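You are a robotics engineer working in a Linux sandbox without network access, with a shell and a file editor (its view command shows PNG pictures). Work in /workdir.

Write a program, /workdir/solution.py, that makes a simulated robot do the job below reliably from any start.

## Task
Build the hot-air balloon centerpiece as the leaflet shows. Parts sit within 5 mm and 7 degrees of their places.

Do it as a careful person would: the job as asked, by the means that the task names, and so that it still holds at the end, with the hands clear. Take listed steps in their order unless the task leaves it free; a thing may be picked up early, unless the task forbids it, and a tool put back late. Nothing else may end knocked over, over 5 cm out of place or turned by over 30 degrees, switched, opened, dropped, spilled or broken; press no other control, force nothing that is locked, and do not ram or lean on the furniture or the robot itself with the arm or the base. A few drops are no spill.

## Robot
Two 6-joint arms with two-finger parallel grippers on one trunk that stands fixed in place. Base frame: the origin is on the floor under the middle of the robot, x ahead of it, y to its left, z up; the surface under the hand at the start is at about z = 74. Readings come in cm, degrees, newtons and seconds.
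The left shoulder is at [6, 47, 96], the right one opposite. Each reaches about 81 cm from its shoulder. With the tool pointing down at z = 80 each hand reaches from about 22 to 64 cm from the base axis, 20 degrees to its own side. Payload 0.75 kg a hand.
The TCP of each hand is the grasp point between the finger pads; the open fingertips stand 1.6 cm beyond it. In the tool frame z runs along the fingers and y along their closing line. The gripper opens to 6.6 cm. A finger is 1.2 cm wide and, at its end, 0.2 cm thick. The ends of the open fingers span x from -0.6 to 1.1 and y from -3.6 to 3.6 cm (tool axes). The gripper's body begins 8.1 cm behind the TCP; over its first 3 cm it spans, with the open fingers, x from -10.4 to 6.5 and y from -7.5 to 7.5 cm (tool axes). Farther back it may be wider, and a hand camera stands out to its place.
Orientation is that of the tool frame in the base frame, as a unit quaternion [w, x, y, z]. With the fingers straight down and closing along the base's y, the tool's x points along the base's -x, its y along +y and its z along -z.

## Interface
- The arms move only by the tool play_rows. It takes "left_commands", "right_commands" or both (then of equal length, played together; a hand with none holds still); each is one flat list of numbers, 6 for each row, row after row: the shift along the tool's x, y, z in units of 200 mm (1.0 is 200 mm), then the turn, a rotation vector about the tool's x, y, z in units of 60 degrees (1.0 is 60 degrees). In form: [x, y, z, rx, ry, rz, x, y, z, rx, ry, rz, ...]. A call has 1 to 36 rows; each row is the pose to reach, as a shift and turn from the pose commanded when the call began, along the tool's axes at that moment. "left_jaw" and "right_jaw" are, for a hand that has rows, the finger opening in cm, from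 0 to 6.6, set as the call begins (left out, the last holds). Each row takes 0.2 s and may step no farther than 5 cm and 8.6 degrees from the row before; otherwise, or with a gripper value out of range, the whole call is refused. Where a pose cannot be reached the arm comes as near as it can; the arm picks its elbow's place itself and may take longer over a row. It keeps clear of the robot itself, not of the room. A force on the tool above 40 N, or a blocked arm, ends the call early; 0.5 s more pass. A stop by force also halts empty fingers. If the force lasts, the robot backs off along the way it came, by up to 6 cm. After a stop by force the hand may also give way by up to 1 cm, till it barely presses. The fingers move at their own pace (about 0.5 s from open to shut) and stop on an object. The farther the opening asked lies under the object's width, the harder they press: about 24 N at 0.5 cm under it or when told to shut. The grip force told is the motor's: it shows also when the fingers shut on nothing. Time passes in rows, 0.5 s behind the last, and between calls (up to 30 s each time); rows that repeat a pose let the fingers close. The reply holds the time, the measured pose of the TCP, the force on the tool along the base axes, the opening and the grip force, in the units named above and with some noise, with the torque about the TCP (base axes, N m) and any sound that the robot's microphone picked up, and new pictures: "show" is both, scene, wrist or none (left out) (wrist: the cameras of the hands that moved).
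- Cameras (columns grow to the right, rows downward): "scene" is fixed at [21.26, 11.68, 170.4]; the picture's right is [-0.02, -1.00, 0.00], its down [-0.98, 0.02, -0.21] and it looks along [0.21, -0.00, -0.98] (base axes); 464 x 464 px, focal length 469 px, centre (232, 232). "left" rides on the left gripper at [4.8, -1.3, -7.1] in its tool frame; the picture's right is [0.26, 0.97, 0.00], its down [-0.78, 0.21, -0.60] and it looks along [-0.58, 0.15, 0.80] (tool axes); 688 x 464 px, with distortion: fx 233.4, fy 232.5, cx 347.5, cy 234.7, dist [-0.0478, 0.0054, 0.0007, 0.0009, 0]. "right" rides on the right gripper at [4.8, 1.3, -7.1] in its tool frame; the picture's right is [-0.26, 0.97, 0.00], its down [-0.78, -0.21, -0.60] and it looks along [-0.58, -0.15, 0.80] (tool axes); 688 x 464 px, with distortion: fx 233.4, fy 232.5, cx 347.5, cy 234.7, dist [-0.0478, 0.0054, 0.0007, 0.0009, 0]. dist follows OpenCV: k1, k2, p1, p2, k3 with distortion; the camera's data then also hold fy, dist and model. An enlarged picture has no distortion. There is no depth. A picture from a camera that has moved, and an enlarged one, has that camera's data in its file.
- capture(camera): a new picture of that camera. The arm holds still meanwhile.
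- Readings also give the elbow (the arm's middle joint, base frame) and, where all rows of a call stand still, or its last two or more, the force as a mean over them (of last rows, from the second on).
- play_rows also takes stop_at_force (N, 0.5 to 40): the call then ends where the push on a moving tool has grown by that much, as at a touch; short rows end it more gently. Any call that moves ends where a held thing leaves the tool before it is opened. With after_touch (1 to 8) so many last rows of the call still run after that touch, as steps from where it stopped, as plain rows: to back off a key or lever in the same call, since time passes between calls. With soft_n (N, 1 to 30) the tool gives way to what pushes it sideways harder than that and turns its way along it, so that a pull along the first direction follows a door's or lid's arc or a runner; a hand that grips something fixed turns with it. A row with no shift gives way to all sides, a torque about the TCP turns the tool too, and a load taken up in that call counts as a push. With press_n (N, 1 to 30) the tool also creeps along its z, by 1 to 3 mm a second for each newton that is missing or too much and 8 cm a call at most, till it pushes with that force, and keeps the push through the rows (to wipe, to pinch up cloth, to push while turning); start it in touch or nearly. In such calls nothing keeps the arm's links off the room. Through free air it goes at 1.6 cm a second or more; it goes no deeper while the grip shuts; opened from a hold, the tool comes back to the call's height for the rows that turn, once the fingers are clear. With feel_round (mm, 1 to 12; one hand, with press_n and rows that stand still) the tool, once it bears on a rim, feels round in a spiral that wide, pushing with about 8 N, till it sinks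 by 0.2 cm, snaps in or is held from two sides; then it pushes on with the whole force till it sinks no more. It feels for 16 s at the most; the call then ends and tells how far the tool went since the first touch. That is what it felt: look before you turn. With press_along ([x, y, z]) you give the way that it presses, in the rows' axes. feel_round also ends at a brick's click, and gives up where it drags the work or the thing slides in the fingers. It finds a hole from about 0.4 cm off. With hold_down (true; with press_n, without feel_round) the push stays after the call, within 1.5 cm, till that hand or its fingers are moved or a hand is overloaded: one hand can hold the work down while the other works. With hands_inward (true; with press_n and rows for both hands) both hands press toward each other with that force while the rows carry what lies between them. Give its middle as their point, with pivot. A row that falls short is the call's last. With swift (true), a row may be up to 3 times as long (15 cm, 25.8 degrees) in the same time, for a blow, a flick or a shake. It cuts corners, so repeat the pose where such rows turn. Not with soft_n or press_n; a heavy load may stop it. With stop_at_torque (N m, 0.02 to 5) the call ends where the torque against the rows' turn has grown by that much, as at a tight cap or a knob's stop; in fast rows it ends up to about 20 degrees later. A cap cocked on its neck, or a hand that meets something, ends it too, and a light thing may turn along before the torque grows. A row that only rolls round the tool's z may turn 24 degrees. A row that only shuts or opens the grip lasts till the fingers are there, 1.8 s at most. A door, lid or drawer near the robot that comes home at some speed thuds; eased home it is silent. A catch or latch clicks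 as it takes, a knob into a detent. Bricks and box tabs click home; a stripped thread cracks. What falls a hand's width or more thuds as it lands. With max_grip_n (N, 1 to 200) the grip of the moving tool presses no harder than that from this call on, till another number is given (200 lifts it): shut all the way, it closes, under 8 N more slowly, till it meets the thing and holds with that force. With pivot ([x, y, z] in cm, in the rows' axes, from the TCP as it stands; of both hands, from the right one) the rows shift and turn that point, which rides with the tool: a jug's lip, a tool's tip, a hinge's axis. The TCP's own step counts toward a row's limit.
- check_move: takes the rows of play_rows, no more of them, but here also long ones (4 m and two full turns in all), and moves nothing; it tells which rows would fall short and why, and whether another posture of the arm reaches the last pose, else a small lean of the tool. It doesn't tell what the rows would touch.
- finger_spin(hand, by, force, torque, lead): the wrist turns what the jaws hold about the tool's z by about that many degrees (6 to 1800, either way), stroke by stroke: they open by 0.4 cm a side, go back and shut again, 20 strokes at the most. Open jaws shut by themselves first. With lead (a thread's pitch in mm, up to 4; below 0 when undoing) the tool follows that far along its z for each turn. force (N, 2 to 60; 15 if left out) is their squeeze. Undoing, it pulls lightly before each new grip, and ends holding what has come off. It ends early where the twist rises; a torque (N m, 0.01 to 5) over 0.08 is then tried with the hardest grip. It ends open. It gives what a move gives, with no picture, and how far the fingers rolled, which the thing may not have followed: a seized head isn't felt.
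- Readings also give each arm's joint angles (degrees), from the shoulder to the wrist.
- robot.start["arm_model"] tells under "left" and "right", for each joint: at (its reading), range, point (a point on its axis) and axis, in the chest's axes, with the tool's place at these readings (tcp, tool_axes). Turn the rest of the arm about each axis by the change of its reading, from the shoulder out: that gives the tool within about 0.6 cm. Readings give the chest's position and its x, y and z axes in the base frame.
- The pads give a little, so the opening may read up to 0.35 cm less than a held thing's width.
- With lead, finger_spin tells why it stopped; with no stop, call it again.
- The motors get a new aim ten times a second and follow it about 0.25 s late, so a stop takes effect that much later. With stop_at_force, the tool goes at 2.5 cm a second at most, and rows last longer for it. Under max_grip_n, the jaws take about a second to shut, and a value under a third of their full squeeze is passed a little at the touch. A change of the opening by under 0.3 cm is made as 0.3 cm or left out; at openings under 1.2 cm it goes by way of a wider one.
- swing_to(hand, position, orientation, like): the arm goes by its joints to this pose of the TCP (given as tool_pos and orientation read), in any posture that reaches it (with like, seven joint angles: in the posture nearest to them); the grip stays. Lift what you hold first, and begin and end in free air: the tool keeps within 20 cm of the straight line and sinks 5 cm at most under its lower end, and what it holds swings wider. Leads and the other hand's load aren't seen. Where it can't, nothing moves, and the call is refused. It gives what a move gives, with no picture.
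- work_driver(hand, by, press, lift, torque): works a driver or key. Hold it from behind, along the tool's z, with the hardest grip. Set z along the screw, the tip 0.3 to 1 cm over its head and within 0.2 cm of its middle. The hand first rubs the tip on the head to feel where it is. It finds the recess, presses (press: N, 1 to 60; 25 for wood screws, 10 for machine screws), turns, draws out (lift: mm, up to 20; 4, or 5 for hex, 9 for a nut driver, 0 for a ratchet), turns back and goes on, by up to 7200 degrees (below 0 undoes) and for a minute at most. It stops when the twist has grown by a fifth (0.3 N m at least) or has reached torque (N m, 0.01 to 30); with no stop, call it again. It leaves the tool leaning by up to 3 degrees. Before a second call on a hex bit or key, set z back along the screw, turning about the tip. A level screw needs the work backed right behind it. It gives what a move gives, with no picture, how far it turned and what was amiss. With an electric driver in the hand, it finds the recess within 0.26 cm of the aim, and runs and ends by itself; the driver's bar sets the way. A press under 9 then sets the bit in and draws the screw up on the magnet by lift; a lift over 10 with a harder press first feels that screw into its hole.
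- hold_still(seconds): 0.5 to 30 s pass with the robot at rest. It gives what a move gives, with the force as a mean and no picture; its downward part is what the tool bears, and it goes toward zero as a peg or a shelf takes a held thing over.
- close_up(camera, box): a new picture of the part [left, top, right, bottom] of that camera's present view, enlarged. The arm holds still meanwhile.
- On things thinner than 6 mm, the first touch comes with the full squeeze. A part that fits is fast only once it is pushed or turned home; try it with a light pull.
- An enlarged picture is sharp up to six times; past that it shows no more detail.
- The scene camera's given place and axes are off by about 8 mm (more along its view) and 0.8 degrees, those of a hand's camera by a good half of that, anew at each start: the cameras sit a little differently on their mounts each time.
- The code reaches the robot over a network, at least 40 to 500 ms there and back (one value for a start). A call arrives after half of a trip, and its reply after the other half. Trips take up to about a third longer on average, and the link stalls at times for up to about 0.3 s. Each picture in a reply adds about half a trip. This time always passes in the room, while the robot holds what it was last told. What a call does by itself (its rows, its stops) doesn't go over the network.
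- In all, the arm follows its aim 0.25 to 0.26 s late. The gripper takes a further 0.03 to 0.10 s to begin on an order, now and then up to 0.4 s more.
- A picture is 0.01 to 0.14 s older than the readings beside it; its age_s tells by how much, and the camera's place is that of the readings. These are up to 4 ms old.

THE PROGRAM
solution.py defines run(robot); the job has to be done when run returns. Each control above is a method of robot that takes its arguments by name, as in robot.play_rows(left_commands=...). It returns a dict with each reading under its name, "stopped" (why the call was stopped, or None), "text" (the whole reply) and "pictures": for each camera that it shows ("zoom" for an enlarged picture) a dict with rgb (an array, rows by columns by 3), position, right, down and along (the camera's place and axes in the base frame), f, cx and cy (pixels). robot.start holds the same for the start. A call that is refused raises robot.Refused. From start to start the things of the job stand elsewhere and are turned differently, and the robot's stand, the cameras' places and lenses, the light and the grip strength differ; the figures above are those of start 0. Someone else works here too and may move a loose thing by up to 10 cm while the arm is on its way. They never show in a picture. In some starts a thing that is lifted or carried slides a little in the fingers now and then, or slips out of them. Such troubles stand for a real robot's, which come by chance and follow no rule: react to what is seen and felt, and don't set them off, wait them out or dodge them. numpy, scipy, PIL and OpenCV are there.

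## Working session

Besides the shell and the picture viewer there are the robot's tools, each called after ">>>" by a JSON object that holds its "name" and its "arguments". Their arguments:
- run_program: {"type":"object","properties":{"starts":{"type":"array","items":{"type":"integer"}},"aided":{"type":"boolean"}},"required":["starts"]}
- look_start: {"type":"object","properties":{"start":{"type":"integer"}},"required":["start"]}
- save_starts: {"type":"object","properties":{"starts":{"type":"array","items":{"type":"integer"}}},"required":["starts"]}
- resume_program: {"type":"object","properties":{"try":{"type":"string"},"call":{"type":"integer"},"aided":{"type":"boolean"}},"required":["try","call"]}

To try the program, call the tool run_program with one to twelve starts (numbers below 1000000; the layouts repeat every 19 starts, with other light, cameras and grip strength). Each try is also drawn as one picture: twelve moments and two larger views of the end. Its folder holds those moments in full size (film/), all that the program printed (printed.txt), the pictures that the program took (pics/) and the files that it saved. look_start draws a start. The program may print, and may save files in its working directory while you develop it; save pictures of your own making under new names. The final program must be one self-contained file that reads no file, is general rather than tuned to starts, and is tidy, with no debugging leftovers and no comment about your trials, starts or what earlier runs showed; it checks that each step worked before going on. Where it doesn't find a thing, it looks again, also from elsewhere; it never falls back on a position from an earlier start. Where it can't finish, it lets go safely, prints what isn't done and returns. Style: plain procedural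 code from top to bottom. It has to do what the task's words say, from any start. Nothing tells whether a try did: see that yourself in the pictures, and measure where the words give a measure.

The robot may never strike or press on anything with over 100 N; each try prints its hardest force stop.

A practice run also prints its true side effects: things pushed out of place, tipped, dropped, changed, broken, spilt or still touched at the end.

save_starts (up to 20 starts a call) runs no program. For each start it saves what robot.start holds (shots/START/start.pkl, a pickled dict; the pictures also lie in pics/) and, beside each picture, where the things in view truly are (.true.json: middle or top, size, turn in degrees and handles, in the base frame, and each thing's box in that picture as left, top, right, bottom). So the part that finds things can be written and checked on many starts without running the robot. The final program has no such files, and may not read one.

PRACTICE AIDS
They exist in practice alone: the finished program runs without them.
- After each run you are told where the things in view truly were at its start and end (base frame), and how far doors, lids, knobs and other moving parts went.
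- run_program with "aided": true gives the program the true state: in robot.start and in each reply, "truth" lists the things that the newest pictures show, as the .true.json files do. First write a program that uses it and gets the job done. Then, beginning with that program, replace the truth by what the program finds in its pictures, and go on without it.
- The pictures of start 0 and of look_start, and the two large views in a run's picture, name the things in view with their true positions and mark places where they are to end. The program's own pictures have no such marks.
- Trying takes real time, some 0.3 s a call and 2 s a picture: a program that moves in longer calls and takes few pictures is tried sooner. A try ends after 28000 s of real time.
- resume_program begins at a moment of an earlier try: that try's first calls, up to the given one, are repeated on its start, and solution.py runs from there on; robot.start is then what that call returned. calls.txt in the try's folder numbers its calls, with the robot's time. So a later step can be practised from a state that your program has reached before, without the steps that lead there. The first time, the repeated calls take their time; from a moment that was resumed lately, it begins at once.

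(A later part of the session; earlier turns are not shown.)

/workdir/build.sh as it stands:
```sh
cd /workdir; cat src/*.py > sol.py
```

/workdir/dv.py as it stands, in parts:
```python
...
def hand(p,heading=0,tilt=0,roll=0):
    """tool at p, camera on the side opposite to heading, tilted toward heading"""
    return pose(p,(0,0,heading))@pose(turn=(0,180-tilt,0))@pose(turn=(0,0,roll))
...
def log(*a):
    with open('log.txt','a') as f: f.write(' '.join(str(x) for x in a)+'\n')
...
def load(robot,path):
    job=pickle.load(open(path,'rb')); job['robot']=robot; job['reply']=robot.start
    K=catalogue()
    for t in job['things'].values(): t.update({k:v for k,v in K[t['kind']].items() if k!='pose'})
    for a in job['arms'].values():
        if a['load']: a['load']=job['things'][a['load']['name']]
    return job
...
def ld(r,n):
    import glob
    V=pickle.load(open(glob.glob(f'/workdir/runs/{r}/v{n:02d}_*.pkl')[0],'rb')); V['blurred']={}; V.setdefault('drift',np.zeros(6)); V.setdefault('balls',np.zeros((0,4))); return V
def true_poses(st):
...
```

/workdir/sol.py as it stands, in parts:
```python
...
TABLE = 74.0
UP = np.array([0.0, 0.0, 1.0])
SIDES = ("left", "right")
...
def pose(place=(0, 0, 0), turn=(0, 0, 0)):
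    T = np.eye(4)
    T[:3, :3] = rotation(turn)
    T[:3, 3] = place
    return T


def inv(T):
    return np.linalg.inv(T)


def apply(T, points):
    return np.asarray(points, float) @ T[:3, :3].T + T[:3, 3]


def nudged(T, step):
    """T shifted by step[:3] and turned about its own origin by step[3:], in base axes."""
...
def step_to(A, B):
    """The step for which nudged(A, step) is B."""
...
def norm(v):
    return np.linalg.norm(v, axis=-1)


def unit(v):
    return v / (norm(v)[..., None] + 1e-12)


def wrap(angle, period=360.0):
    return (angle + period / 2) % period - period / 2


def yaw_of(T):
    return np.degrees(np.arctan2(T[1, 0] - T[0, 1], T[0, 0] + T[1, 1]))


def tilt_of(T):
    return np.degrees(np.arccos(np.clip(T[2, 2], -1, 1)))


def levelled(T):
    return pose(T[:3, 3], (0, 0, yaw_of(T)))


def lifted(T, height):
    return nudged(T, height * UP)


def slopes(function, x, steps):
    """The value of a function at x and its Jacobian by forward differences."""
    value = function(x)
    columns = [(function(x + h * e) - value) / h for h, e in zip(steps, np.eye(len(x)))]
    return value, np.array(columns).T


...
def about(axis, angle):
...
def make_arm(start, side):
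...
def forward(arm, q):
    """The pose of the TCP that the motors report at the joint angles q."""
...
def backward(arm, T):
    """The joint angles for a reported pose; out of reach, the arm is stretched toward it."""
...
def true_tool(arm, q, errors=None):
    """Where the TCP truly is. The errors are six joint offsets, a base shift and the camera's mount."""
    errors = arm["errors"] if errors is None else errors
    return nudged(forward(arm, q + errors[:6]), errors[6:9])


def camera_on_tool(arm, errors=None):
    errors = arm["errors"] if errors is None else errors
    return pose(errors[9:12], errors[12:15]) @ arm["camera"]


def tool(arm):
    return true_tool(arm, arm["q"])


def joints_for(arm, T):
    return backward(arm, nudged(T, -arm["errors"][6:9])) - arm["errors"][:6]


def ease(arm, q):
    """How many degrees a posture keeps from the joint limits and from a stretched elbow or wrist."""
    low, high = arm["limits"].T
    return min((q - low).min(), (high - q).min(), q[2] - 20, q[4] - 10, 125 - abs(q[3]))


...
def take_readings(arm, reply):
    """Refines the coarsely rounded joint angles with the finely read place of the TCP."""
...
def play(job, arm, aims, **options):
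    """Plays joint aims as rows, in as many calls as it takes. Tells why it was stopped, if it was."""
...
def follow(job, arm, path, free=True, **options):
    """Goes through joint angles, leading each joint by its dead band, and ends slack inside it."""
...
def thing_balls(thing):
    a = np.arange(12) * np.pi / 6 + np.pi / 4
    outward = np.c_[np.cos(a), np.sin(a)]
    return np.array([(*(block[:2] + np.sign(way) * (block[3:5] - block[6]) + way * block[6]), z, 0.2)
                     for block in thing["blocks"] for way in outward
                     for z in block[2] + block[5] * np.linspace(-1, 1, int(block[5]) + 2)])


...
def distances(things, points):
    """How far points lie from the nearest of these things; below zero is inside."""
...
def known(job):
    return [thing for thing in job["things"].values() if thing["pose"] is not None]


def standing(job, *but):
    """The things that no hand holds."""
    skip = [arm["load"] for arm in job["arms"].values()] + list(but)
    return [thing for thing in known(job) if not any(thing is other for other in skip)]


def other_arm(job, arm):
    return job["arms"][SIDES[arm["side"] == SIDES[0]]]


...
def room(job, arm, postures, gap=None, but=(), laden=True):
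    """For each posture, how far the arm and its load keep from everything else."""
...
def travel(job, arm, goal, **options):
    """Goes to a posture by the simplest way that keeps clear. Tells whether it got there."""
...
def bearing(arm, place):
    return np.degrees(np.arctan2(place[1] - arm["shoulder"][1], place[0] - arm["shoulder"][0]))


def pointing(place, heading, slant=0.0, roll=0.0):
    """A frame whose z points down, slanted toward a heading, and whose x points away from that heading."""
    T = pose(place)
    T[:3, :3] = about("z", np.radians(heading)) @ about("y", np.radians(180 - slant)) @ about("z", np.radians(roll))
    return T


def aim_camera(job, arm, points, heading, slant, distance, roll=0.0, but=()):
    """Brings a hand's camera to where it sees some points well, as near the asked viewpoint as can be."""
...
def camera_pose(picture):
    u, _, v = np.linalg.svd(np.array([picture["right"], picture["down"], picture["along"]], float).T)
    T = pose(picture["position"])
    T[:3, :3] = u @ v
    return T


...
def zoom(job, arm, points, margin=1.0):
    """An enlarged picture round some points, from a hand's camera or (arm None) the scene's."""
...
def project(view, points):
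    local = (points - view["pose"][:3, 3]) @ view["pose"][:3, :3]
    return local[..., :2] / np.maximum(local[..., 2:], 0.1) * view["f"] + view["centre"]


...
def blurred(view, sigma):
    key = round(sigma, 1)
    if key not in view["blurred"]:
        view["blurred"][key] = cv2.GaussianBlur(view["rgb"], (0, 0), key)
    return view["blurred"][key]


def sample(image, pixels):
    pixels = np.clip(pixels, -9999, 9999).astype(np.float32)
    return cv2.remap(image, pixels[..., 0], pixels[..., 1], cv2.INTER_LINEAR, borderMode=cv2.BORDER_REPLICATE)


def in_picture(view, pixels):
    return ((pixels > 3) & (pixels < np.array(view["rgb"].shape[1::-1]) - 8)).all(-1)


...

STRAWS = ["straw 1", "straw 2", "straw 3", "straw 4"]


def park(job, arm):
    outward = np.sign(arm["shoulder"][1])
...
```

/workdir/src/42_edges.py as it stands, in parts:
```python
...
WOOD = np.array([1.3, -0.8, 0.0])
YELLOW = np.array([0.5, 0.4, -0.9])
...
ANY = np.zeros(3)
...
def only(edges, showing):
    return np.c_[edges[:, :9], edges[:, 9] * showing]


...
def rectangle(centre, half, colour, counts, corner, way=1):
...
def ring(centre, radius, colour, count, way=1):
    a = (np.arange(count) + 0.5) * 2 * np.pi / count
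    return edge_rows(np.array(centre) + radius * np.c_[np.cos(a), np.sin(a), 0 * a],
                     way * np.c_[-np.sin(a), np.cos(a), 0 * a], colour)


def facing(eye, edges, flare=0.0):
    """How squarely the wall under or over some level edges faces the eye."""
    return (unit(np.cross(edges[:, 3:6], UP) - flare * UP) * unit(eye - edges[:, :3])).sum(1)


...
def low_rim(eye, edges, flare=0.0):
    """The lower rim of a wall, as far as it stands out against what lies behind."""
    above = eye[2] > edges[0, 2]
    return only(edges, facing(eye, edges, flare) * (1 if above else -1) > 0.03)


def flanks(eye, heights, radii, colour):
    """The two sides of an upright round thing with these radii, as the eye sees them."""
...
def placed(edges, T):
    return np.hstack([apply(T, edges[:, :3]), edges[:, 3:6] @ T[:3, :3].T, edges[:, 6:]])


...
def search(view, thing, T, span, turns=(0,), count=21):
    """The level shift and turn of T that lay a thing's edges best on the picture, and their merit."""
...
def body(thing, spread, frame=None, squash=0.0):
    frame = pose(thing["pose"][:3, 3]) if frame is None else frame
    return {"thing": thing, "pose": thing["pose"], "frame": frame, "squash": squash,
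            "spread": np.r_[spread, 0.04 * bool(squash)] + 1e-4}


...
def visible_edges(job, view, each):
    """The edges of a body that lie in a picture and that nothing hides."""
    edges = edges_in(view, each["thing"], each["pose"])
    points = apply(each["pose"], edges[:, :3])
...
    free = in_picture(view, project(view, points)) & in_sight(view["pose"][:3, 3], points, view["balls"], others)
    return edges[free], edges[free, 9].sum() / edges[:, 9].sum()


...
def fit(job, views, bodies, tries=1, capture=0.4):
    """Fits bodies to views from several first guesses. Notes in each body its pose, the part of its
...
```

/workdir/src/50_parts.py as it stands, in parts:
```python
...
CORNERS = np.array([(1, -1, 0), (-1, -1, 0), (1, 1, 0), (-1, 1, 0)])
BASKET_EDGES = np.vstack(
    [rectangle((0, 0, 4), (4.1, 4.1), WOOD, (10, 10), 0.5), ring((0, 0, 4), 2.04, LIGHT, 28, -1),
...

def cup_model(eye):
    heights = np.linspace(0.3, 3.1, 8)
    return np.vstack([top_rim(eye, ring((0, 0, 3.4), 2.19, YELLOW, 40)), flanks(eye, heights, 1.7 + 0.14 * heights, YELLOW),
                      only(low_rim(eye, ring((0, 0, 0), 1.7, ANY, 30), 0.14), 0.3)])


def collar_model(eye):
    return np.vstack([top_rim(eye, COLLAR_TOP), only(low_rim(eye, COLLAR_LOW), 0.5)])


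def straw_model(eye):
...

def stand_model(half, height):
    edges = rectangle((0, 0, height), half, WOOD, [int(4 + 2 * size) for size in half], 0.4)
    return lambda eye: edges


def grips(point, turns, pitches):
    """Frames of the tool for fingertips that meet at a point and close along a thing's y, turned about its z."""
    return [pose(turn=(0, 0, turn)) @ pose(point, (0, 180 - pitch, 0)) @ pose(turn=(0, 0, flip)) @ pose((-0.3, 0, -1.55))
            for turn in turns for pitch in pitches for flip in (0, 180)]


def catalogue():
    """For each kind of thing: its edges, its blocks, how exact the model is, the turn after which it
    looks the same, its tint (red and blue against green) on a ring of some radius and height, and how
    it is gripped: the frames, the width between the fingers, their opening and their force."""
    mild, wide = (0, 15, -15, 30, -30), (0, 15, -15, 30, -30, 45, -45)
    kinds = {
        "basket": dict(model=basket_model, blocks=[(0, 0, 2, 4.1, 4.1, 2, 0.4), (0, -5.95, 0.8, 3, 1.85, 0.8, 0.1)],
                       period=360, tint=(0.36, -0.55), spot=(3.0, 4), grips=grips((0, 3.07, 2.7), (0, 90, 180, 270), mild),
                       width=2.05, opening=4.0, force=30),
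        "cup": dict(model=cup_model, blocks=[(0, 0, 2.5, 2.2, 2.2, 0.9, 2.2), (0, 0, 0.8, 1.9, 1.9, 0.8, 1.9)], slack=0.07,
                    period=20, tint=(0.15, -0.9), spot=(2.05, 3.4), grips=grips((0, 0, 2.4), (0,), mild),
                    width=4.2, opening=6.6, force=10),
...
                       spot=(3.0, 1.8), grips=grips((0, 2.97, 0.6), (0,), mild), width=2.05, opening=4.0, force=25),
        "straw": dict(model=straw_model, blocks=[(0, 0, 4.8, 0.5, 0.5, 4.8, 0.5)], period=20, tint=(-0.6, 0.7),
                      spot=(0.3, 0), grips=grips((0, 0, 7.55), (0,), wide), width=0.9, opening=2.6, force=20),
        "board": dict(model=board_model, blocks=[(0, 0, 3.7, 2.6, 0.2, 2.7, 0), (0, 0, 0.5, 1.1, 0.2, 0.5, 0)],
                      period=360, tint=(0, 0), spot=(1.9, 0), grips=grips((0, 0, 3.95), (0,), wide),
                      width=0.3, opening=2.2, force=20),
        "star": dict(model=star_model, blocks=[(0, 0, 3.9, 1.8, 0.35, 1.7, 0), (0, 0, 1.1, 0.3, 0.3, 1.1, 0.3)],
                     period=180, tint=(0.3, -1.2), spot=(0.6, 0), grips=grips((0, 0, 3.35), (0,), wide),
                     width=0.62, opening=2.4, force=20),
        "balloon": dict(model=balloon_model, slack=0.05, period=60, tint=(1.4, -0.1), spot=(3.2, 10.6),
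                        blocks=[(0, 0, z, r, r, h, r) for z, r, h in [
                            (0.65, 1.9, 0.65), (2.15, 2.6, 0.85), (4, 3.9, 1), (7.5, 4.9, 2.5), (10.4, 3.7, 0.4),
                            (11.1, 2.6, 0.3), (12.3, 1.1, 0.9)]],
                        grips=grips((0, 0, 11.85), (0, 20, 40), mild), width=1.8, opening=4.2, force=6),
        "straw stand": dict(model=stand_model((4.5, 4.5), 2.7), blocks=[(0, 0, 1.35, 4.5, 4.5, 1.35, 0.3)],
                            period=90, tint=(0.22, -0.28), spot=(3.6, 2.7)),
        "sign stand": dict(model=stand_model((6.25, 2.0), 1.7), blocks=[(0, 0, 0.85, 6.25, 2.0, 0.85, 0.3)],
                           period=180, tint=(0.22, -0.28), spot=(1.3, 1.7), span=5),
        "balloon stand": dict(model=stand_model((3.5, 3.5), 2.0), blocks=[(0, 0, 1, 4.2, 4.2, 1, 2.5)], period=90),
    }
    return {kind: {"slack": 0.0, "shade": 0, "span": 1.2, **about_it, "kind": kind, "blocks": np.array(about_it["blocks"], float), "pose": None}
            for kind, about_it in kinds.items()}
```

```bash
cd /workdir; python3 - <<'E'
p='/workdir/src/50_parts.py'; s=open(p).read()
a=s.index("def cup_model"); b=s.index("def collar_model")
s=s[:a]+'''def cup_model(eye):
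    heights, rim = np.linspace(0.3, 3.1, 8), ring((0, 0, 3.4), 2.19, YELLOW, 32)
    near = facing(eye, rim) > 0.25
    return np.vstack([only(rim, ~near), only(ring((0, 0, 3.4), 2.12, -YELLOW, 32), near),
                      only(ring((0, 0, 2.86), 2.01, -YELLOW, 32), 0.5 * ~near),
                      flanks(eye, heights, 1.7 + 0.14 * heights, YELLOW),
                      only(low_rim(eye, ring((0, 0, 0), 1.7, ANY, 30), 0.14), 0.3)])


'''+s[b:]
a=s.index("def stand_model"); b=s.index("def grips")
s=s[:a]+'''def stand_model(half, height, parts):
    """The model of a stand with the parts that it holds, each a model and its pose on the stand."""
    rim = rectangle((0, 0, height), half, WOOD, [int(6 + 3 * size) for size in half], 0.4)

    def model(eye):
        edges = np.vstack([rim] + [placed(part(apply(inv(T), eye)), T) for part, T in parts])
        return only(edges, np.where(edges[:, 2] == height, 1, 0.5 * (edges[:, 2] > height + 0.2)))
    return model


'''+s[b:]
a=s.index("def catalogue")
s=s[:a]+'''def catalogue():
    """For each kind of thing: its model and how exact that is, its blocks, the turn after which it looks
    the same, its tint (red and blue against green) on a ring of some radius and height, and how it is
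    gripped: the tool's frames, the width between the fingers, their opening and their force."""
    mild, wide = (0, 12, -12, 24, -24), (0, 15, -15, 30, -30, 45, -45)
    kinds = {
        "basket": dict(model=basket_model, blocks=[(0, 0, 2, 4.1, 4.1, 2, 0.4), (0, -5.95, 0.8, 3, 1.85, 0.8, 0.1)],
                       period=360, tint=(0.33, -0.53), spot=(3.0, 4), grips=grips((0, 3.07, 2.7), (0, 90, 180, 270), mild),
                       width=2.05, opening=4.0, force=30),
        "cup": dict(model=cup_model, blocks=[(0, 0, 2.5, 2.2, 2.2, 0.9, 2.2), (0, 0, 0.8, 1.9, 1.9, 0.8, 1.9)], slack=0.07,
                    period=20, tint=(0.15, -0.9), spot=(2.05, 3.4), grips=grips((0, 0, 2.4), (0,), wide[:5]),
                    width=4.2, opening=6.6, force=10),
        "collar": dict(model=collar_model, blocks=[(0, 0, 1.35, 4, 4, 0.45, 0.9)], period=90, tint=(0.03, -0.07), shade=1,
                       spot=(3.0, 1.8), grips=grips((0, 2.97, 0.6), (0,), mild), width=2.05, opening=4.0, force=25),
        "straw": dict(model=straw_model, blocks=[(0, 0, 4.8, 0.5, 0.5, 4.8, 0.5)], period=20, tint=(-0.6, 0.7),
                      spot=(0.3, 0), grips=grips((0, 0, 7.55), (0,), wide), width=0.9, opening=2.6, force=20),
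        "board": dict(model=board_model, blocks=[(0, 0, 3.7, 2.6, 0.2, 2.7, 0), (0, 0, 0.5, 1.1, 0.2, 0.5, 0)],
                      period=360, tint=(0, 0), spot=(1.9, 0), grips=grips((0, 0, 3.95), (0,), wide),
                      width=0.3, opening=2.2, force=20),
        "star": dict(model=star_model, blocks=[(0, 0, 3.9, 1.8, 0.35, 1.7, 0), (0, 0, 1.1, 0.3, 0.3, 1.1, 0.3)],
                     period=180, tint=(0.3, -1.2), spot=(0.6, 0), grips=grips((0, 0, 3.35), (0,), wide),
                     width=0.62, opening=2.4, force=20),
        "balloon": dict(model=balloon_model, slack=0.05, period=60, tint=(1.15, -0.13), spot=(2.6, 10.6), span=2.8,
                        blocks=[(0, 0, z, r, r, h, r) for z, r, h in [
                            (0.65, 1.9, 0.65), (2.15, 2.6, 0.85), (4, 3.9, 1), (7.5, 4.9, 2.5), (10.4, 3.7, 0.4),
                            (11.1, 2.6, 0.3), (12.3, 1.1, 0.9)]],
                        grips=grips((0, 0, 11.85), (0, 20, 40), wide[:5]), width=1.8, opening=4.2, force=6, soft=2.2),
        "straw stand": dict(model=stand_model((4.5, 4.5), 2.7, [(straw_model, STOCK[name][1]) for name in STRAWS]),
                            blocks=[(0, 0, 1.35, 4.5, 4.5, 1.35, 0.3)], period=90, tint=(0.22, -0.28), spot=(3.6, 2.7)),
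        "sign stand": dict(model=stand_model((6.5, 2.0), 1.7, [(board_model, STOCK["board"][1]), (star_model, STOCK["star"][1])]),
                           blocks=[(0, 0, 0.85, 6.5, 2.0, 0.85, 0.3)], period=360, tint=(0.22, -0.28), spot=(1.3, 1.7), span=5),
    }
    return {kind: {"slack": 0.0, "shade": 0, "span": 1.2, "soft": 0, **facts, "kind": kind, "pose": None,
                   "blocks": np.array(facts["blocks"], float)} for kind, facts in kinds.items()}

'''
s=s.replace('''BASKET_EDGES = np.vstack(''','''STRAWS = ["straw 1", "straw 2", "straw 3", "straw 4"]
STOCK = {"board": ("sign stand", pose((2.8, 0, 0.7))), "star": ("sign stand", pose((-3.8, 0, 0.6))),
         **{name: ("straw stand", pose(corner * 2.6 + 0.6 * UP)) for name, corner in zip(STRAWS, CORNERS)}}
BASKET_EDGES = np.vstack(''',1)
open(p,'w').write(s)

p='/workdir/src/42_edges.py'; s=open(p).read()
s=s.replace('''    others = [other for other in known(job) if other["name"] != each["thing"]["name"]]
''','''    name = each["thing"]["name"]
    others = [other for other in known(job) if name not in (other["name"], STOCK.get(other["name"], [0])[0])]
''')
open(p,'w').write(s)
E
cat > src/60_cal.py <<'E'

# ---------------------------------------------------------------- finding the arms' errors
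# A fix is a hand camera's sighting of a thing that stands level at a known height. The fixes of one
# series show a thing at one and the same place.

ERROR_SPREAD = np.array([1.0, 0.6, 0.6, 3, 3, 3, 0.7, 0.7, 0.5, 0.35, 0.35, 0.45, 0.45, 0.45, 0.45])


def add_fix(job, arm, view, sighting, series):
    noise = np.linalg.inv(sighting["knowledge"] + 1e-4 * np.eye(6)) + np.diag([0.05] * 3 + [0.12] * 3) ** 2
    noise[:3, :3] += np.eye(3) * sighting["thing"]["slack"] ** 2
    job["fixes"].append({"arm": arm, "q": view["q"], "seen": inv(view["pose"]) @ sighting["found"], "series": series,
                         "weight": np.linalg.inv(np.linalg.cholesky(noise)), "trust": 1.0})


def seen_pose(fix, errors):
    return true_tool(fix["arm"], fix["q"], errors) @ camera_on_tool(fix["arm"], errors) @ fix["seen"]


def calibrate(job):
    """Finds the errors of both arms under which all fixes agree."""
    arms = list(job["arms"].values())
    series = list({id(fix["series"]): fix["series"] for fix in job["fixes"]}.values())
    column = {id(each): 15 * k for k, each in enumerate(arms)} | {id(each): 30 + 3 * k for k, each in enumerate(series)}
    size = 30 + 3 * len(series)
    for turn in range(3):
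        A = np.diag(np.r_[ERROR_SPREAD ** -2, ERROR_SPREAD ** -2, np.full(size - 30, 1e-3)])
        b = A @ np.r_[arms[0]["errors"], arms[1]["errors"], np.zeros(size - 30)]
        for fix in job["fixes"]:
            thing, errors = fix["series"]["pose"], fix["arm"]["errors"]
            if np.abs(errors - fix.get("at", 99)).max() > 0.3:
                fix["at"], fix["slopes"] = errors, slopes(lambda e: step_to(thing, seen_pose(fix, e)), errors, [0.01] * 15)[1]
            J, k = np.zeros((6, size)), column[id(fix["arm"])]
            J[:, k:k + 15] = fix["slopes"]
            J[[0, 1, 5], column[id(fix["series"])] + np.arange(3)] = -1
            miss, J = fix["weight"] @ step_to(thing, seen_pose(fix, errors)), fix["weight"] @ J
            if turn:
                fix["trust"] = 1 / (1 + miss @ miss / 30)
            A += fix["trust"] * J.T @ J
            b += fix["trust"] * J.T @ miss
        step = -np.linalg.solve(A, b)
        for arm in arms:
            arm["errors"] = arm["errors"] + step[column[id(arm)]:][:15]
        for each in series:
            x, y, yaw = step[column[id(each)]:][:3]
            each["pose"] = nudged(each["pose"], [x, y, 0, 0, 0, yaw])

E
cat > src/70_find.py <<'E'

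# ---------------------------------------------------------------- finding things

AREA = np.array([(24, -40), (68, 46)])
STANDING = (0.5, 0.5, 0.12, 0.4, 0.4, 3)


class Stuck(Exception):
    """The job cannot go on."""


def set_pose(job, thing, T):
    """Notes where a thing is, and with a stand where its parts are."""
    thing["pose"] = T
    for name, (stand, place) in STOCK.items():
        if stand == thing["name"]:
            job["things"][name]["pose"] = T @ place


def outline(thing, T=None):
    return apply(thing["pose"] if T is None else T, thing_balls(thing)[:, :3])


def tinted_places(view, thing, rest, count):
    """The places on the table round which a picture is most like a thing's tint."""
    radius, height = thing["spot"]
    xs, ys = (np.arange(low, high, 0.25) for low, high in AREA.T)
    grid = np.dstack([*np.meshgrid(xs, ys), np.full((len(ys), len(xs)), TABLE + apply(rest, height * UP)[2])])
    pixels = project(view, grid)
    colour = np.log(sample(blurred(view, 0.7), pixels))
    off = norm(colour[..., ::2] - colour[..., 1:2] - thing["tint"]) / (0.15 + 0.3 * norm(thing["tint"]))
    lighter = colour[..., 1] - np.median(colour[..., 1])
    like = np.exp(-off ** 2) * in_picture(view, pixels) * np.clip(1 + 2 * thing["shade"] * lighter - abs(thing["shade"]), 0, 1)
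    apart = np.hypot(*np.meshgrid(np.arange(-16, 17), np.arange(-16, 17))) * 0.25
    rim, middle = np.exp(-((apart - radius) / 0.5) ** 2), np.exp(-(apart / 0.6) ** 2)
    like = cv2.filter2D(like, -1, rim / rim.sum() - 0.5 * (radius > 2) * middle / middle.sum())
    peaks = (like == cv2.dilate(like, np.ones((17, 17)))) & (like > 0.06)
    return [np.r_[place[:2], TABLE] for place in grid[peaks][np.argsort(-like[peaks])[:count]]]


def recognise(job, view, thing, rests):
    """The likeliest sighting of a thing anywhere on the table, at rest in one of some ways."""
    guesses = []
    for rest in rests:
        period = thing["period"] if rest[2, 2] > 0.9 else 360
        turns = np.arange(0, period, 6.0) if period > 20 else (0,)
        for place in tinted_places(view, thing, rest, 4):
            guesses.append(search(view, thing, nudged(rest, place), thing["span"], turns, int(5 * min(thing["span"], 3)) + 4))
    spread = (0.5, 0.5, 0.05, 0.05, 0.05, 4)
    view["drift"] = np.abs(np.r_[view["pose"][:3, 2], 0.5, 0.5, 0.5])
    sightings = [fit(job, [view], [body(dict(thing, pose=T), spread)], capture=0.6)
                 for _, T in sorted(guesses, key=lambda each: -each[0])[:3]]
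    sure = [each for each in sightings if each["share"] > 0.62 and each["in view"] > 0.6]
    return max(sure, key=lambda each: each["share"], default=None)


def park(job, arm):
    outward = np.sign(arm["shoulder"][1])
    q = joints_for(arm, pointing(arm["shoulder"] + (29, 6 * outward, 12), 12 * outward))
    return np.abs(q - arm["q"]).max() < 5 or travel(job, arm, q)


def patch(x, y, size):
    return np.array([(x, y, TABLE + 2)]) + CORNERS * size


def overviews(job):
    """Pictures of the whole table, one after the other: from the scene's camera, then from the hands'."""
    for arm in job["arms"].values():
        park(job, arm)
    for y in (5, -18, 28):
        yield zoom(job, None, patch(46, y, 19), 0)
    for heading, slant in ((40, 25), (75, 35), (10, 10)):
        for arm in job["arms"].values():
            outward = np.sign(arm["shoulder"][1])
            for y in (-18, 0) if outward < 0 else (26, 8):
                if aim_camera(job, arm, patch(45, y, 15), -outward * heading, slant, 38):
                    yield zoom(job, arm, patch(45, y, 18), 0)
            park(job, arm)


def find(job, things):
    """Seeks things all over the table."""
    for thing in things:
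        thing["pose"] = thing["series"] = None
    for view in overviews(job):
        for thing in things:
            sighting = thing["pose"] is None and recognise(job, view, thing, thing["rests"])
            if sighting:
                set_pose(job, thing, sighting["found"])
        if all(thing["pose"] is not None for thing in things):
            return
    raise Stuck("I cannot find the " + " and the ".join(thing["kind"] for thing in things if thing["pose"] is None))


def refine(job, view, thing, span, spread):
    """The sighting of a thing within span of where it is thought to be, or None."""
    sighting = fit(job, [view], [body(thing, spread)])
    for reach in (min(span, 1.0), span)[:1 + (span > 1)]:
        if sighting["share"] < 0.8:
            turns = np.arange(-2, 3) * 2.0 * min(reach, 2) if thing["period"] > 20 else (0,)
            T = search(view, thing, thing["pose"], reach, turns, 25)[1]
            other = fit(job, [view], [body(dict(thing, pose=T), spread)], tries=4)
            sighting = max(sighting, other, key=lambda each: each["share"])
    return sighting if sighting["share"] > 0.55 else None


def look(job, arm, thing, span=1.0):
    """Looks at a thing from where the hand is, and notes its pose. Tells whether it was seen."""
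    sighting = refine(job, zoom(job, arm, outline(thing), span), thing, span, STANDING)
    if sighting:
        set_pose(job, thing, sighting["found"])
    return bool(sighting)


def take_fix(job, arm, thing):
    """Looks at a thing that stands level and learns the arm's errors from it. Tells whether it was seen."""
    known_well = sum(fix["arm"] is arm for fix in job["fixes"]) > 2
    span = 1.5 if known_well and thing["series"] else 3.5 if known_well else 6.0
    points = np.vstack([outline(thing), apply(thing["pose"], thing["model"](50 * UP)[:, :3])])
    view = zoom(job, arm, points, min(span, 4))
    sighting = refine(job, view, thing, span, (1, 1, 1, 4, 4, 5))
    if not sighting:
        return False
    level = levelled(sighting["found"])
    level[2, 3] = thing["rests"][0][2, 3] + TABLE
    if not thing["series"] or known_well and thing["loose"] and norm(level[:3, 3] - thing["series"]["pose"][:3, 3]) > 2:
        thing["series"] = {"pose": level}
    add_fix(job, arm, view, sighting, thing["series"])
    calibrate(job)
    for each in known(job):
        if each["series"]:
            set_pose(job, each, each["series"]["pose"])
    return True


def study(job, arm, thing, viewpoints):
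    """Takes fixes on a thing from viewpoints: (heading against the arm's own, slant, distance, roll)."""
    park(job, other_arm(job, arm))
    misses, seen = 0, 0
    for turn, slant, distance, roll in list(viewpoints) + [(30, 15, 24, 0), (-30, 30, 24, 0), (0, 5, 28, 0)]:
        if seen == len(viewpoints):
            break
        heading = bearing(arm, thing["pose"][:3, 3]) + turn
        if aim_camera(job, arm, outline(thing), heading, slant, distance, roll, [thing]) and take_fix(job, arm, thing):
            seen, misses = seen + 1, 0
        else:
            misses += 1
            if misses == 1 + (not thing["loose"]):
                find(job, [thing])
    if not seen:
        raise Stuck("I cannot see the " + thing["kind"] + " well")


def nearest_arm(job, thing):
    return min(job["arms"].values(), key=lambda arm: norm(arm["shoulder"] - thing["pose"][:3, 3]))


def fence(job):
    """Keeps the arms off the table, the trunk, and all that may stand beside and behind the parts."""
    points = np.vstack([outline(thing) for thing in known(job)])
    low, high = points.min(0), points.max(0)
    right, left = min(low[1] - 2.5, -33), max(high[1] + 2.5, 42)
    job["room"] = [{"pose": np.eye(4), "blocks": np.array([
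        (50, 0, TABLE - 10, 60, 120, 10, 0), (0, 0, 60, 18, 70, 24, 0),
        (60, right - 30, 80, 38, 30, 11, 0), (60, left + 30, 80, 38, 30, 11, 0)])},
        {"pose": pose((high[0] + 0.5, 0, TABLE), (0, 28, 0)), "blocks": np.array([(10, 0, 15, 10, 60, 15, 0)])}]


def survey(job):
    """Finds all things, and with them how far the arms' readings are off."""
    things = job["things"]
    fixed, loose = ([things[name] for name in names] for names in (
        ("straw stand", "balloon", "sign stand"), ("basket", "cup", "collar")))
    find(job, fixed + loose)
    for arm in job["arms"].values():
        anchor = min(fixed, key=lambda thing: norm(arm["shoulder"] - thing["pose"][:3, 3]))
        study(job, arm, anchor, [(0, 15, 26, 0), (0, 15, 24, 80), (0, 15, 24, -80), (30, 40, 26, 0)])
    for thing in sorted(fixed + loose, key=lambda thing: thing["pose"][1, 3]):
        if not thing["series"]:
            study(job, nearest_arm(job, thing), thing, [(0, 20, 24, 0)])
    base = levelled(things["balloon"]["pose"])
    things["balloon stand"] = {"name": "balloon stand", "series": None, "pose": base,
                               "blocks": np.array([(0, 0, 0.3, 4.9, 4.9, 1, 4.9)])}
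    fence(job)

E
cat > src/80_handle.py <<'E'

# ---------------------------------------------------------------- picking and setting down

IN_HAND = np.array([0.25, 0.08, 0.25, 1.5, 4, 2])
FINGERTIPS = pose((0.3, 0, 1.0))


def along(job, arm, poses, free=True, step=0.5, **options):
    """Moves the tool through poses in straight lines. Tells why it was stopped, if it was."""
    path, last = [], tool(arm)
    for T in poses:
        leg = step_to(last, T)
        count = int(max(norm(leg[:3]) / step, norm(leg[3:]) / min(4, 20 * step))) + 1
        path += [joints_for(arm, nudged(last, leg * (k + 1) / count)) for k in range(count)]
        last = T
    return follow(job, arm, path, free, **options)


def settle(job, arm, T, point, within, tries):
    """Goes to a pose again and again, till a point that rides with the tool is that near its place."""
    for _ in range(tries):
        if along(job, arm, [T]):
            return False
        if norm((apply(tool(arm), point) - apply(T, point)) * (1, 1, 0.5)) < within:
            break
    return True


def set_jaw(job, arm, opening, force=None):
    options = {arm["side"] + "_jaw": opening, **({"max_grip_n": force} if force else {})}
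    play(job, arm, [backward(arm, arm["command"])] * (10 if force else 4), **options)


def twins(thing, T):
    """The poses in which a thing looks the same as at T."""
    return [T @ pose(turn=(0, 0, angle)) for angle in np.arange(0, 360, thing["period"])]


def easiest(job, arm, thing, options):
    """Of some (cost, pose of the tool, tag), the one that the arm reaches best with room for the open hand."""
    rated = []
    for cost, T, tag in options:
        postures = [joints_for(arm, each) for each in (T, T @ pose((0, 0, -4)), lifted(T, 4))]
        margin, q = min(ease(arm, q) for q in postures), postures[0]
        if margin > -8:
            rated.append((cost + max(0, 25 - margin) ** 2 / 200 + abs(q[5]) / 120 + abs(q[3]) / 60, postures, tag))
    best = (np.inf, None)
    for cost, postures, tag in sorted(rated, key=lambda each: each[0]):
        if cost >= best[0]:
            break
        clear = room(job, arm, postures, thing["opening"], [thing], False).min()
        if clear > -0.15:
            best = min(best, (cost + 2 * max(0, 1 - clear) ** 2, tag), key=lambda each: each[0])
    return best


def plan_carry(job, thing, goals, arms):
    """The best arm, grip and goal for taking a thing to one of some (cost, pose)."""
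    plans = []
    for arm in arms:
        for grip in thing["grips"]:
            pick_cost, start = easiest(job, arm, thing, [(0, T @ grip, T) for T in twins(thing, thing["pose"])])
            if start is not None:
                cost, goal = easiest(job, arm, thing, [(cost, T @ grip, T) for cost, goal in goals for T in twins(thing, goal)])
                slant = np.degrees(np.arccos(np.clip(-grip[2, 2], -1, 1)))
                plans.append((pick_cost + cost + slant / 40, arm, grip, start, goal))
    cost, arm, grip, start, goal = min(plans, key=lambda plan: plan[0], default=(np.inf,) * 5)
    if cost == np.inf:
        raise Stuck("no hand can take the " + thing["kind"] + " to its place")
    thing["pose"] = start
    return arm, grip, goal


def holds(arm):
    return abs(arm["gap"] - arm["load"]["width"]) < 0.2 + 0.2 * arm["load"]["width"]


def see_load(job, arm, host=None, watcher=None):
    """Looks how a thing lies in the fingers, and where its host is. Tells whether both were seen."""
    thing = arm["load"]
    thing["pose"] = tool(arm) @ arm["grip"]
    views = pictures_of(job, arm, thing, host, watcher)
    for doubt, tries in ((1, 8), (3, 30)):
        squash = max(0.01, 0.9 * (1 - arm["gap"] / thing["soft"])) if thing["soft"] else 0
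        bodies = [body(thing, IN_HAND * doubt, tool(arm) @ FINGERTIPS, squash)]
        bodies += [body(host, np.array(host["doubt"]) * (doubt, doubt, 1, 1, 1, doubt))] if host else []
        fit(job, views, bodies, tries)
        if min(each["share"] for each in bodies) > 0.55:
            break
    for each in bodies:
        if each["share"] > 0.45:
            each["thing"]["pose"] = each["found"]
    arm["grip"] = inv(tool(arm)) @ thing["pose"]
    return min(each["share"] for each in bodies) > 0.45


def pictures_of(job, arm, thing, host, watcher):
    points = np.vstack([outline(each) for each in (thing, host) if each])
    views = [zoom(job, arm, points, 0.8)]
    if watcher:
        views.append(zoom(job, watcher, points, 0.8))
        views[1]["drift"] = np.array([0.2, 0.2, 0.2, 0.3, 0.3, 0.3])
    return views


def let_go(job, arm):
    """Opens the fingers without strain in the arm, and draws them back."""
    thing = arm["load"]
    follow(job, arm, [arm["q"]], False)
    set_jaw(job, arm, thing["opening"])
    thing["pose"], arm["load"] = tool(arm) @ arm["grip"], None
    along(job, arm, [tool(arm) @ pose((0, 0, -2.5)), lifted(tool(arm) @ pose((0, 0, -4)), 1)], step=0.7)


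def pick(job, arm, thing, grip):
    """Grips a thing and lifts it. Tells whether the hand holds it; if not, its pose may be unknown."""
    planned, back = thing["pose"], pose((0, 0, -4))
    if not travel(job, arm, joints_for(arm, planned @ grip @ back), **{arm["side"] + "_jaw": thing["opening"]}):
        return False
    if not look(job, arm, thing, 2.0):
        thing["pose"] = None
        return False
    moved = step_to(planned, thing["pose"])
    if norm(moved[:3]) > 1.2 or norm(moved[3:]) > 8:
        return False
    T = thing["pose"] @ grip
    settle(job, arm, T @ pose((0, 0, -2.6)), FINGERTIPS[:3, 3], 0.15, 3)
    there = settle(job, arm, T, FINGERTIPS[:3, 3], 0.12, 4) and look(job, arm, thing, 0.5)
    if there and norm(step_to(thing["pose"] @ grip, tool(arm))[:3]) < 0.6:
        set_jaw(job, arm, 0, thing["force"])
        arm["load"], arm["grip"], thing["series"] = thing, inv(tool(arm)) @ thing["pose"], None
        if holds(arm):
            along(job, arm, [lifted(tool(arm), 2.2), lifted(tool(arm), 3.5)], False, 0.4)
        if holds(arm):
            return True
        let_go(job, arm)
    else:
        along(job, arm, [T @ back])
    if not look(job, arm, thing, 3.0):
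        thing["pose"] = None
    return False


def take(job, thing, goals, arms=SIDES):
    """Picks a thing up for one of some (cost, pose). Gives the arm that holds it and the pose chosen."""
    for _ in range(6):
        if thing["pose"] is None:
            find(job, [thing])
            arm = nearest_arm(job, thing)
            if aim_camera(job, arm, outline(thing), bearing(arm, thing["pose"][:3, 3]), 15, 20, 0, [thing]):
                look(job, arm, thing, 3.5)
        for arm in job["arms"].values():
            park(job, arm)
        arm, grip, goal = plan_carry(job, thing, goals, [job["arms"][side] for side in arms])
        if pick(job, arm, thing, grip):
            return arm, goal
    raise Stuck("I cannot pick up the " + thing["kind"])


def carry(job, arm, T):
    """Takes the load to a pose in free air. Tells whether it is there and still held."""
    return travel(job, arm, joints_for(arm, T @ inv(arm["grip"]))) and holds(arm)


def give_up_load(job, arm):
    """After the load has left the fingers: its place is no longer known."""
    thing, arm["load"] = arm["load"], None
    thing["pose"] = None
    set_jaw(job, arm, thing["opening"])
    along(job, arm, [lifted(tool(arm), 3)])


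def shift(job, thing, goals):
    """Moves a thing to one of some (cost, pose) on the table."""
    arm, goal = take(job, thing, goals)
    if carry(job, arm, lifted(goal, 2)):
        see_load(job, arm)
        along(job, arm, [lifted(goal, height) @ inv(arm["grip"]) for height in (1.0, -0.25)], False, 0.25)
    if not holds(arm):
        give_up_load(job, arm)
        find(job, [thing])
        return
    let_go(job, arm)
    thing["pose"] = goal
    if not look(job, arm, thing, 3.0):
        find(job, [thing])


def gap_between(thing, T, others):
    """How far a thing at T keeps from others, seen from above."""
    points = outline(thing, T)
    return min(distances(others, np.c_[points[:, :2], np.full(len(points), TABLE + z)]).min() for z in (1.3, 3, 7))


def place_basket(job):
    """Stands the basket where both hands reach it, with its porch to the right hand. Clears that place first."""
    things, right = job["things"], job["arms"]["right"]
    basket, loose = things["basket"], [things["cup"], things["collar"]]
    for _ in range(7):
        spots = []
        for x in (33, 34.5, 36):
            for y in np.arange(-4, 7, 1.5):
                T = pose((x, y, TABLE), (0, 0, bearing(right, (x, y)) - 90))
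                if gap_between(basket, T, standing(job, basket, *loose)) > 4:
                    blocking = [thing for thing in loose if gap_between(basket, T, [thing]) < 2]
                    spots.append((np.hypot(x - 34.5, y - 2) + 6 * len(blocking), T, blocking))
        _, T, blocking = min(spots, key=lambda spot: spot[0])
        off = step_to(T, basket["pose"])
        if blocking:
            thing = blocking[0]
            others = standing(job, thing) + [dict(basket, pose=T)]
            places = [nudged(thing["pose"], (x - thing["pose"][0, 3], y - thing["pose"][1, 3], 0))
                      for x in np.arange(32, 50, 2.0) for y in np.arange(-26, 32, 2.0)]
            places = sorted(((norm(P[:3, 3] - thing["pose"][:3, 3]) / 10, P) for P in places
                             if gap_between(thing, P, others) > 3.5), key=lambda place: place[0])
            shift(job, thing, places[:8])
        elif norm(off[:3]) > 1.5 or abs(off[5]) > 10:
            shift(job, basket, [(4 * bool(turn) + abs(turn) / 30, nudged(T, (0, 0, 0, 0, 0, turn))) for turn in range(-150, 181, 30)
                                if gap_between(basket, nudged(T, (0, 0, 0, 0, 0, turn)), standing(job, basket)) > 1])
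        else:
            return
    raise Stuck("I cannot stand the basket where both hands reach it")

E
cat > src/85_insert.py <<'E'

# ---------------------------------------------------------------- joining the parts
# The leaflet's steps: the part, its host, its pose on the host, how deep it goes in, the half width of
# its lower end, by how much it leans while that end finds the opening, and whether the other hand has
# to watch it because the holding hand's camera does not see that end.

STEPS = [("board", "basket", pose((0, -6.5, 0.6)), 1.0, 0.2, 15, True),
         ("cup", "basket", pose((0, 0, 2.2)), 1.8, 1.7, 0, False),
         *[(name, "basket", pose(corner * 2.8 + 1.8 * UP), 2.2, 0.5, 18, False) for name, corner in zip(STRAWS, CORNERS)],
         ("collar", "basket", pose((0, 0, 10.5)), 0.9, 4.0, 0, True),
         ("balloon", "collar", pose((0, 0, 0.5)), 1.3, 1.9, 0, True),
         ("star", "balloon", pose((0, 0, 11.6)), 1.6, 0.3, 0, True)]


def leaning(mouth, way, aside, height, lean):
    """The pose of a part whose lower end is aside and above an opening, and whose top leans the same way."""
    return mouth @ pose(way * aside + height * UP, np.cross(UP, way) * lean)


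def choose_lean(job, arm, host, mouth, lean):
    """The way to lean a part that leaves most room, in the axes of the opening."""
    angles = (90, 270) if arm["load"]["kind"] == "board" else range(0, 360, 30)
    rated = []
    for way in [about("z", np.radians(angle))[:, 0] for angle in angles]:
        postures = [joints_for(arm, leaning(mouth, way, -0.3, height, lean) @ inv(arm["grip"])) for height in (0, 2.5)]
        homeward = mouth[:3, :3] @ way @ unit(arm["shoulder"] - mouth[:3, 3])
        rated.append((min(room(job, arm, postures, but=[host]).min(), 1.0) + 0.3 * homeward
                      + min(25, *[ease(arm, q) for q in postures]) / 15, way))
    return max(rated, key=lambda each: each[0])[1]


def post_watcher(job, watcher, thing, host, mouth):
    points = apply(mouth, np.vstack([CORNERS * 1.5, CORNERS * 1.5 + 2.5 * UP]) + 0.2 * UP)
    distance = 13 + np.ptp(outline(thing)[:, 2]) * 0.5
    return aim_camera(job, watcher, points, bearing(watcher, mouth[:3, 3]), 62, distance, 0, [thing, host])


def insert(job, arm, host, seat, depth, half, lean, watched):
    """Puts the held part into its host. Tells whether it went home."""
    thing, lip = arm["load"], seat @ pose(depth * UP)
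    way = choose_lean(job, arm, host, host["pose"] @ lip, lean) if lean else np.array([1.0, 0, 0])
    aside, clearance = -0.3 * bool(lean) * min(1, half / 0.3), half * np.sin(np.radians(lean))

    def at(aside, height, part=1.0):
        return leaning(host["pose"] @ lip, way, aside, height, lean * part) @ inv(arm["grip"])

    def tip():
        return apply(inv(host["pose"] @ lip), thing["pose"][:3, 3])

    if not carry(job, arm, at(aside, 2.5) @ arm["grip"]):
        return False
    watcher = other_arm(job, arm)
    if not (watched and post_watcher(job, watcher, thing, host, host["pose"] @ lip)):
        watcher = None
    for _ in range(8):
        if not holds(arm) or not see_load(job, arm, host, watcher):
            return False
        if norm(tip()[:2] - way[:2] * aside) > 0.5 or tip()[2] > 1.5 + clearance:
            settle(job, arm, at(aside, 0.6 + clearance), arm["grip"][:3, 3], 0.15, 3)
            see_load(job, arm, host, watcher)
        settle(job, arm, at(aside, 0.35 + clearance), arm["grip"][:3, 3], 0.07, 8)
        path = [at(aside + 0.05, 0), at(0.2, -0.3), at(0.15, -0.45, 0.5), at(0.05, -0.8, 0)] if lean else [at(0, -0.7)]
        along(job, arm, path, False, 0.1)
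        see_load(job, arm, host, watcher)
        if tip()[2] < -0.3 and norm(tip()[:2]) < 0.4:
            for push in (0.25, 0.7, 1.3):
                along(job, arm, [at(0, -depth - push, 0)], False, 0.2)
                see_load(job, arm, host, watcher)
                if tip()[2] < 0.15 - depth:
                    let_go(job, arm)
                    return True
        along(job, arm, [lifted(tool(arm), 0.9 - min(0, tip()[2]))], False, 0.2)
        along(job, arm, [at(aside, 0.9 + clearance)])
    return False


def in_place(job, arm, thing, host, seat):
    """Looks whether a part sits on its host as it should."""
    views = pictures_of(job, arm, thing, host, None)
    bodies = [body(thing, (0.2, 0.2, 0.3, 2, 2, 3)), body(host, host["doubt"])]
    fit(job, views, bodies, 8)
    if bodies[0]["share"] < 0.5:
        thing["pose"] = None
        return False
    thing["pose"] = bodies[0]["found"]
    off = inv(bodies[1]["found"] @ seat) @ thing["pose"]
    return norm(off[:3, 3]) < 0.4 and tilt_of(off) < 5 and (thing["period"] <= 20 or abs(wrap(yaw_of(off), thing["period"])) < 5)


def join(job, name, host_name, seat, *how):
    thing, host = job["things"][name], job["things"][host_name]
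    for _ in range(4):
        upright = pose(turn=(0, 0, yaw_of(job["things"]["basket"]["pose"]) - yaw_of(host["pose"])))
        arm, goal = take(job, thing, [(0, host["pose"] @ upright @ seat)])
        if insert(job, arm, host, inv(host["pose"]) @ goal, *how):
            if in_place(job, arm, thing, host, upright @ seat):
                return
        elif not holds(arm):
            give_up_load(job, arm)
        else:
            break
    raise Stuck("the " + thing["kind"] + " does not go into its place")

E
cat > src/90_main.py <<'E'

# ---------------------------------------------------------------- the job

def begin(robot):
    job = {"robot": robot, "arms": {side: make_arm(robot.start, side) for side in SIDES}, "things": {}, "fixes": []}
    for side, arm in job["arms"].items():
        take_readings(arm, robot.start)
        arm["command"] = forward(arm, arm["q"])
        arm["camera"] = inv(arm["command"]) @ camera_pose(robot.start["pictures"][side])
    kinds = catalogue()
    for name in ["basket", *[step[0] for step in STEPS], "straw stand", "sign stand"]:
        job["things"][name] = dict(kinds["straw" if name in STRAWS else name], name=name, series=None)
    job["room"] = [{"pose": pose((20, 0, TABLE)), "blocks": np.array([(40, 0, 0, 40, 100, 16, 0), (-20, 0, 0, 20, 70, 10, 0)])}]
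    return job


def prepare(job):
    survey(job)
    place_basket(job)
    for arm in job["arms"].values():
        study(job, arm, job["things"]["basket"], [(0, 15, 18, 0), (0, 10, 17, 80), (0, 10, 17, -80), (40, 35, 17, 0),
                                                   (-40, 35, 17, 0), (0, 60, 17, 0)])


def run(robot):
    job = begin(robot)
    prepare(job)
    for step in STEPS:
        join(job, *step)
    for arm in job["arms"].values():
        park(job, arm)
E
python3 - <<'E'
p='/workdir/src/50_parts.py'; s=open(p).read()
s=s.replace('''"soft": 0, **facts''','''"soft": 0, "rests": [np.eye(4)], "doubt": (0.3, 0.3, 0.15, 0.4, 0.4, 1.5),
                   "loose": kind in ("basket", "cup", "collar"), **facts''')
s=s.replace("force=6, soft=2.2)","force=6, soft=2.2,\n                        rests=[pose(0.7 * UP)], doubt=(0.3, 0.3, 0.3, 1.5, 1.5, 3))")
open(p,'w').write(s)
E
cat > tmp/f1.py <<'E'
import sys,time; sys.path.insert(0,'/workdir')
from dv import *
K=catalogue(); job=dict(things={})
for s in range(19,29):
    Vs=[ld(f'018_start{s}',k) for k in (1,2,3)]; TP=true_poses(pickle.load(open(f'runs/018_start{s}/parked.job','rb'))['start']['truth']); t0=time.time(); line=''
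    for n in ('basket','cup','collar','balloon','straw stand','sign stand'):
        th=dict(K[n],name=n); line+=f' | {n[:4]}'
        for V in Vs:
            f=recognise(job,V,th,th['rests'])
            if f is None: line+='    -  '; continue
            e=step_to(TP[n],f['found']); ok=norm(e[:2])<3.5 and (th['period']<=20 or abs(wrap(yaw_of(f['found'])-yaw_of(TP[n]),th['period']))<5)
            line+=f" {'+' if ok else 'x'}{f['share']*100:3.0f}/{f['in view']*9:1.0f}"
    print(s,line,round(time.time()-t0))
E
sh build.sh; python3 tmp/f1.py
```

```text
19  | bask + 94/6 + 97/9 + 96/8 | cup    -      -      -   | coll + 95/9 + 95/9    -   | ball + 98/9 + 98/9    -   | stra    -      -      -   | sign    -   + 80/6 + 84/9 39
20  | bask    -      -      -   | cup + 68/9 + 68/9    -   | coll +100/6 +100/9 +100/9 | ball    -      -      -   | stra    -      -      -   | sign + 82/9 + 82/9 + 84/9 37
21  | bask    -   +100/9    -   | cup    -      -   + 90/9 | coll + 92/6 + 94/9    -   | ball +100/9    -      -   | stra    -      -   + 88/9 | sign    -   + 86/9 + 80/8 38
22  | bask    -   +100/9 +100/9 | cup    -   + 83/9 + 82/9 | coll +100/9 +100/9    -   | ball +100/9 + 99/9    -   | stra    -      -      -   | sign    -      -      -   38
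23  | bask +100/6 +100/9 +100/8 | cup    -      -      -   | coll +100/9    -      -   | ball + 99/9 +100/9    -   | stra    -   + 88/9 + 86/9 | sign    -   + 91/9 + 93/9 37
24  | bask +100/9 +100/9    -   | cup    -   + 85/9 + 86/9 | coll +100/9    -      -   | ball + 99/9 +100/9    -   | stra    -      -      -   | sign    -      -   + 89/9 38
25  | bask + 95/9 + 95/9 + 95/9 | cup + 79/9 + 79/9 + 79/9 | coll + 95/9 + 95/9    -   | ball + 99/9 + 99/9    -   | stra    -      -   + 89/9 | sign    -   + 86/9 + 86/9 38
26  | bask    -   +100/9 +100/9 | cup    -      -      -   | coll +100/9 +100/9    -   | ball + 98/9 +100/9    -   | stra    -   + 82/8 + 82/9 | sign    -   + 90/7 + 89/9 34
27  | bask    -   + 95/9 + 95/9 | cup + 84/9 + 93/9    -   | coll + 95/9 + 95/9    -   | ball + 99/9 + 99/9    -   | stra    -      -      -   | sign    -   + 76/6 + 84/9 35
28  | bask + 98/6 +100/9    -   | cup + 82/9 + 87/9    -   | coll + 90/9    -      -   | ball + 99/9    -      -   | stra    -      -      -   | sign    -   + 84/9 + 83/9 38
```

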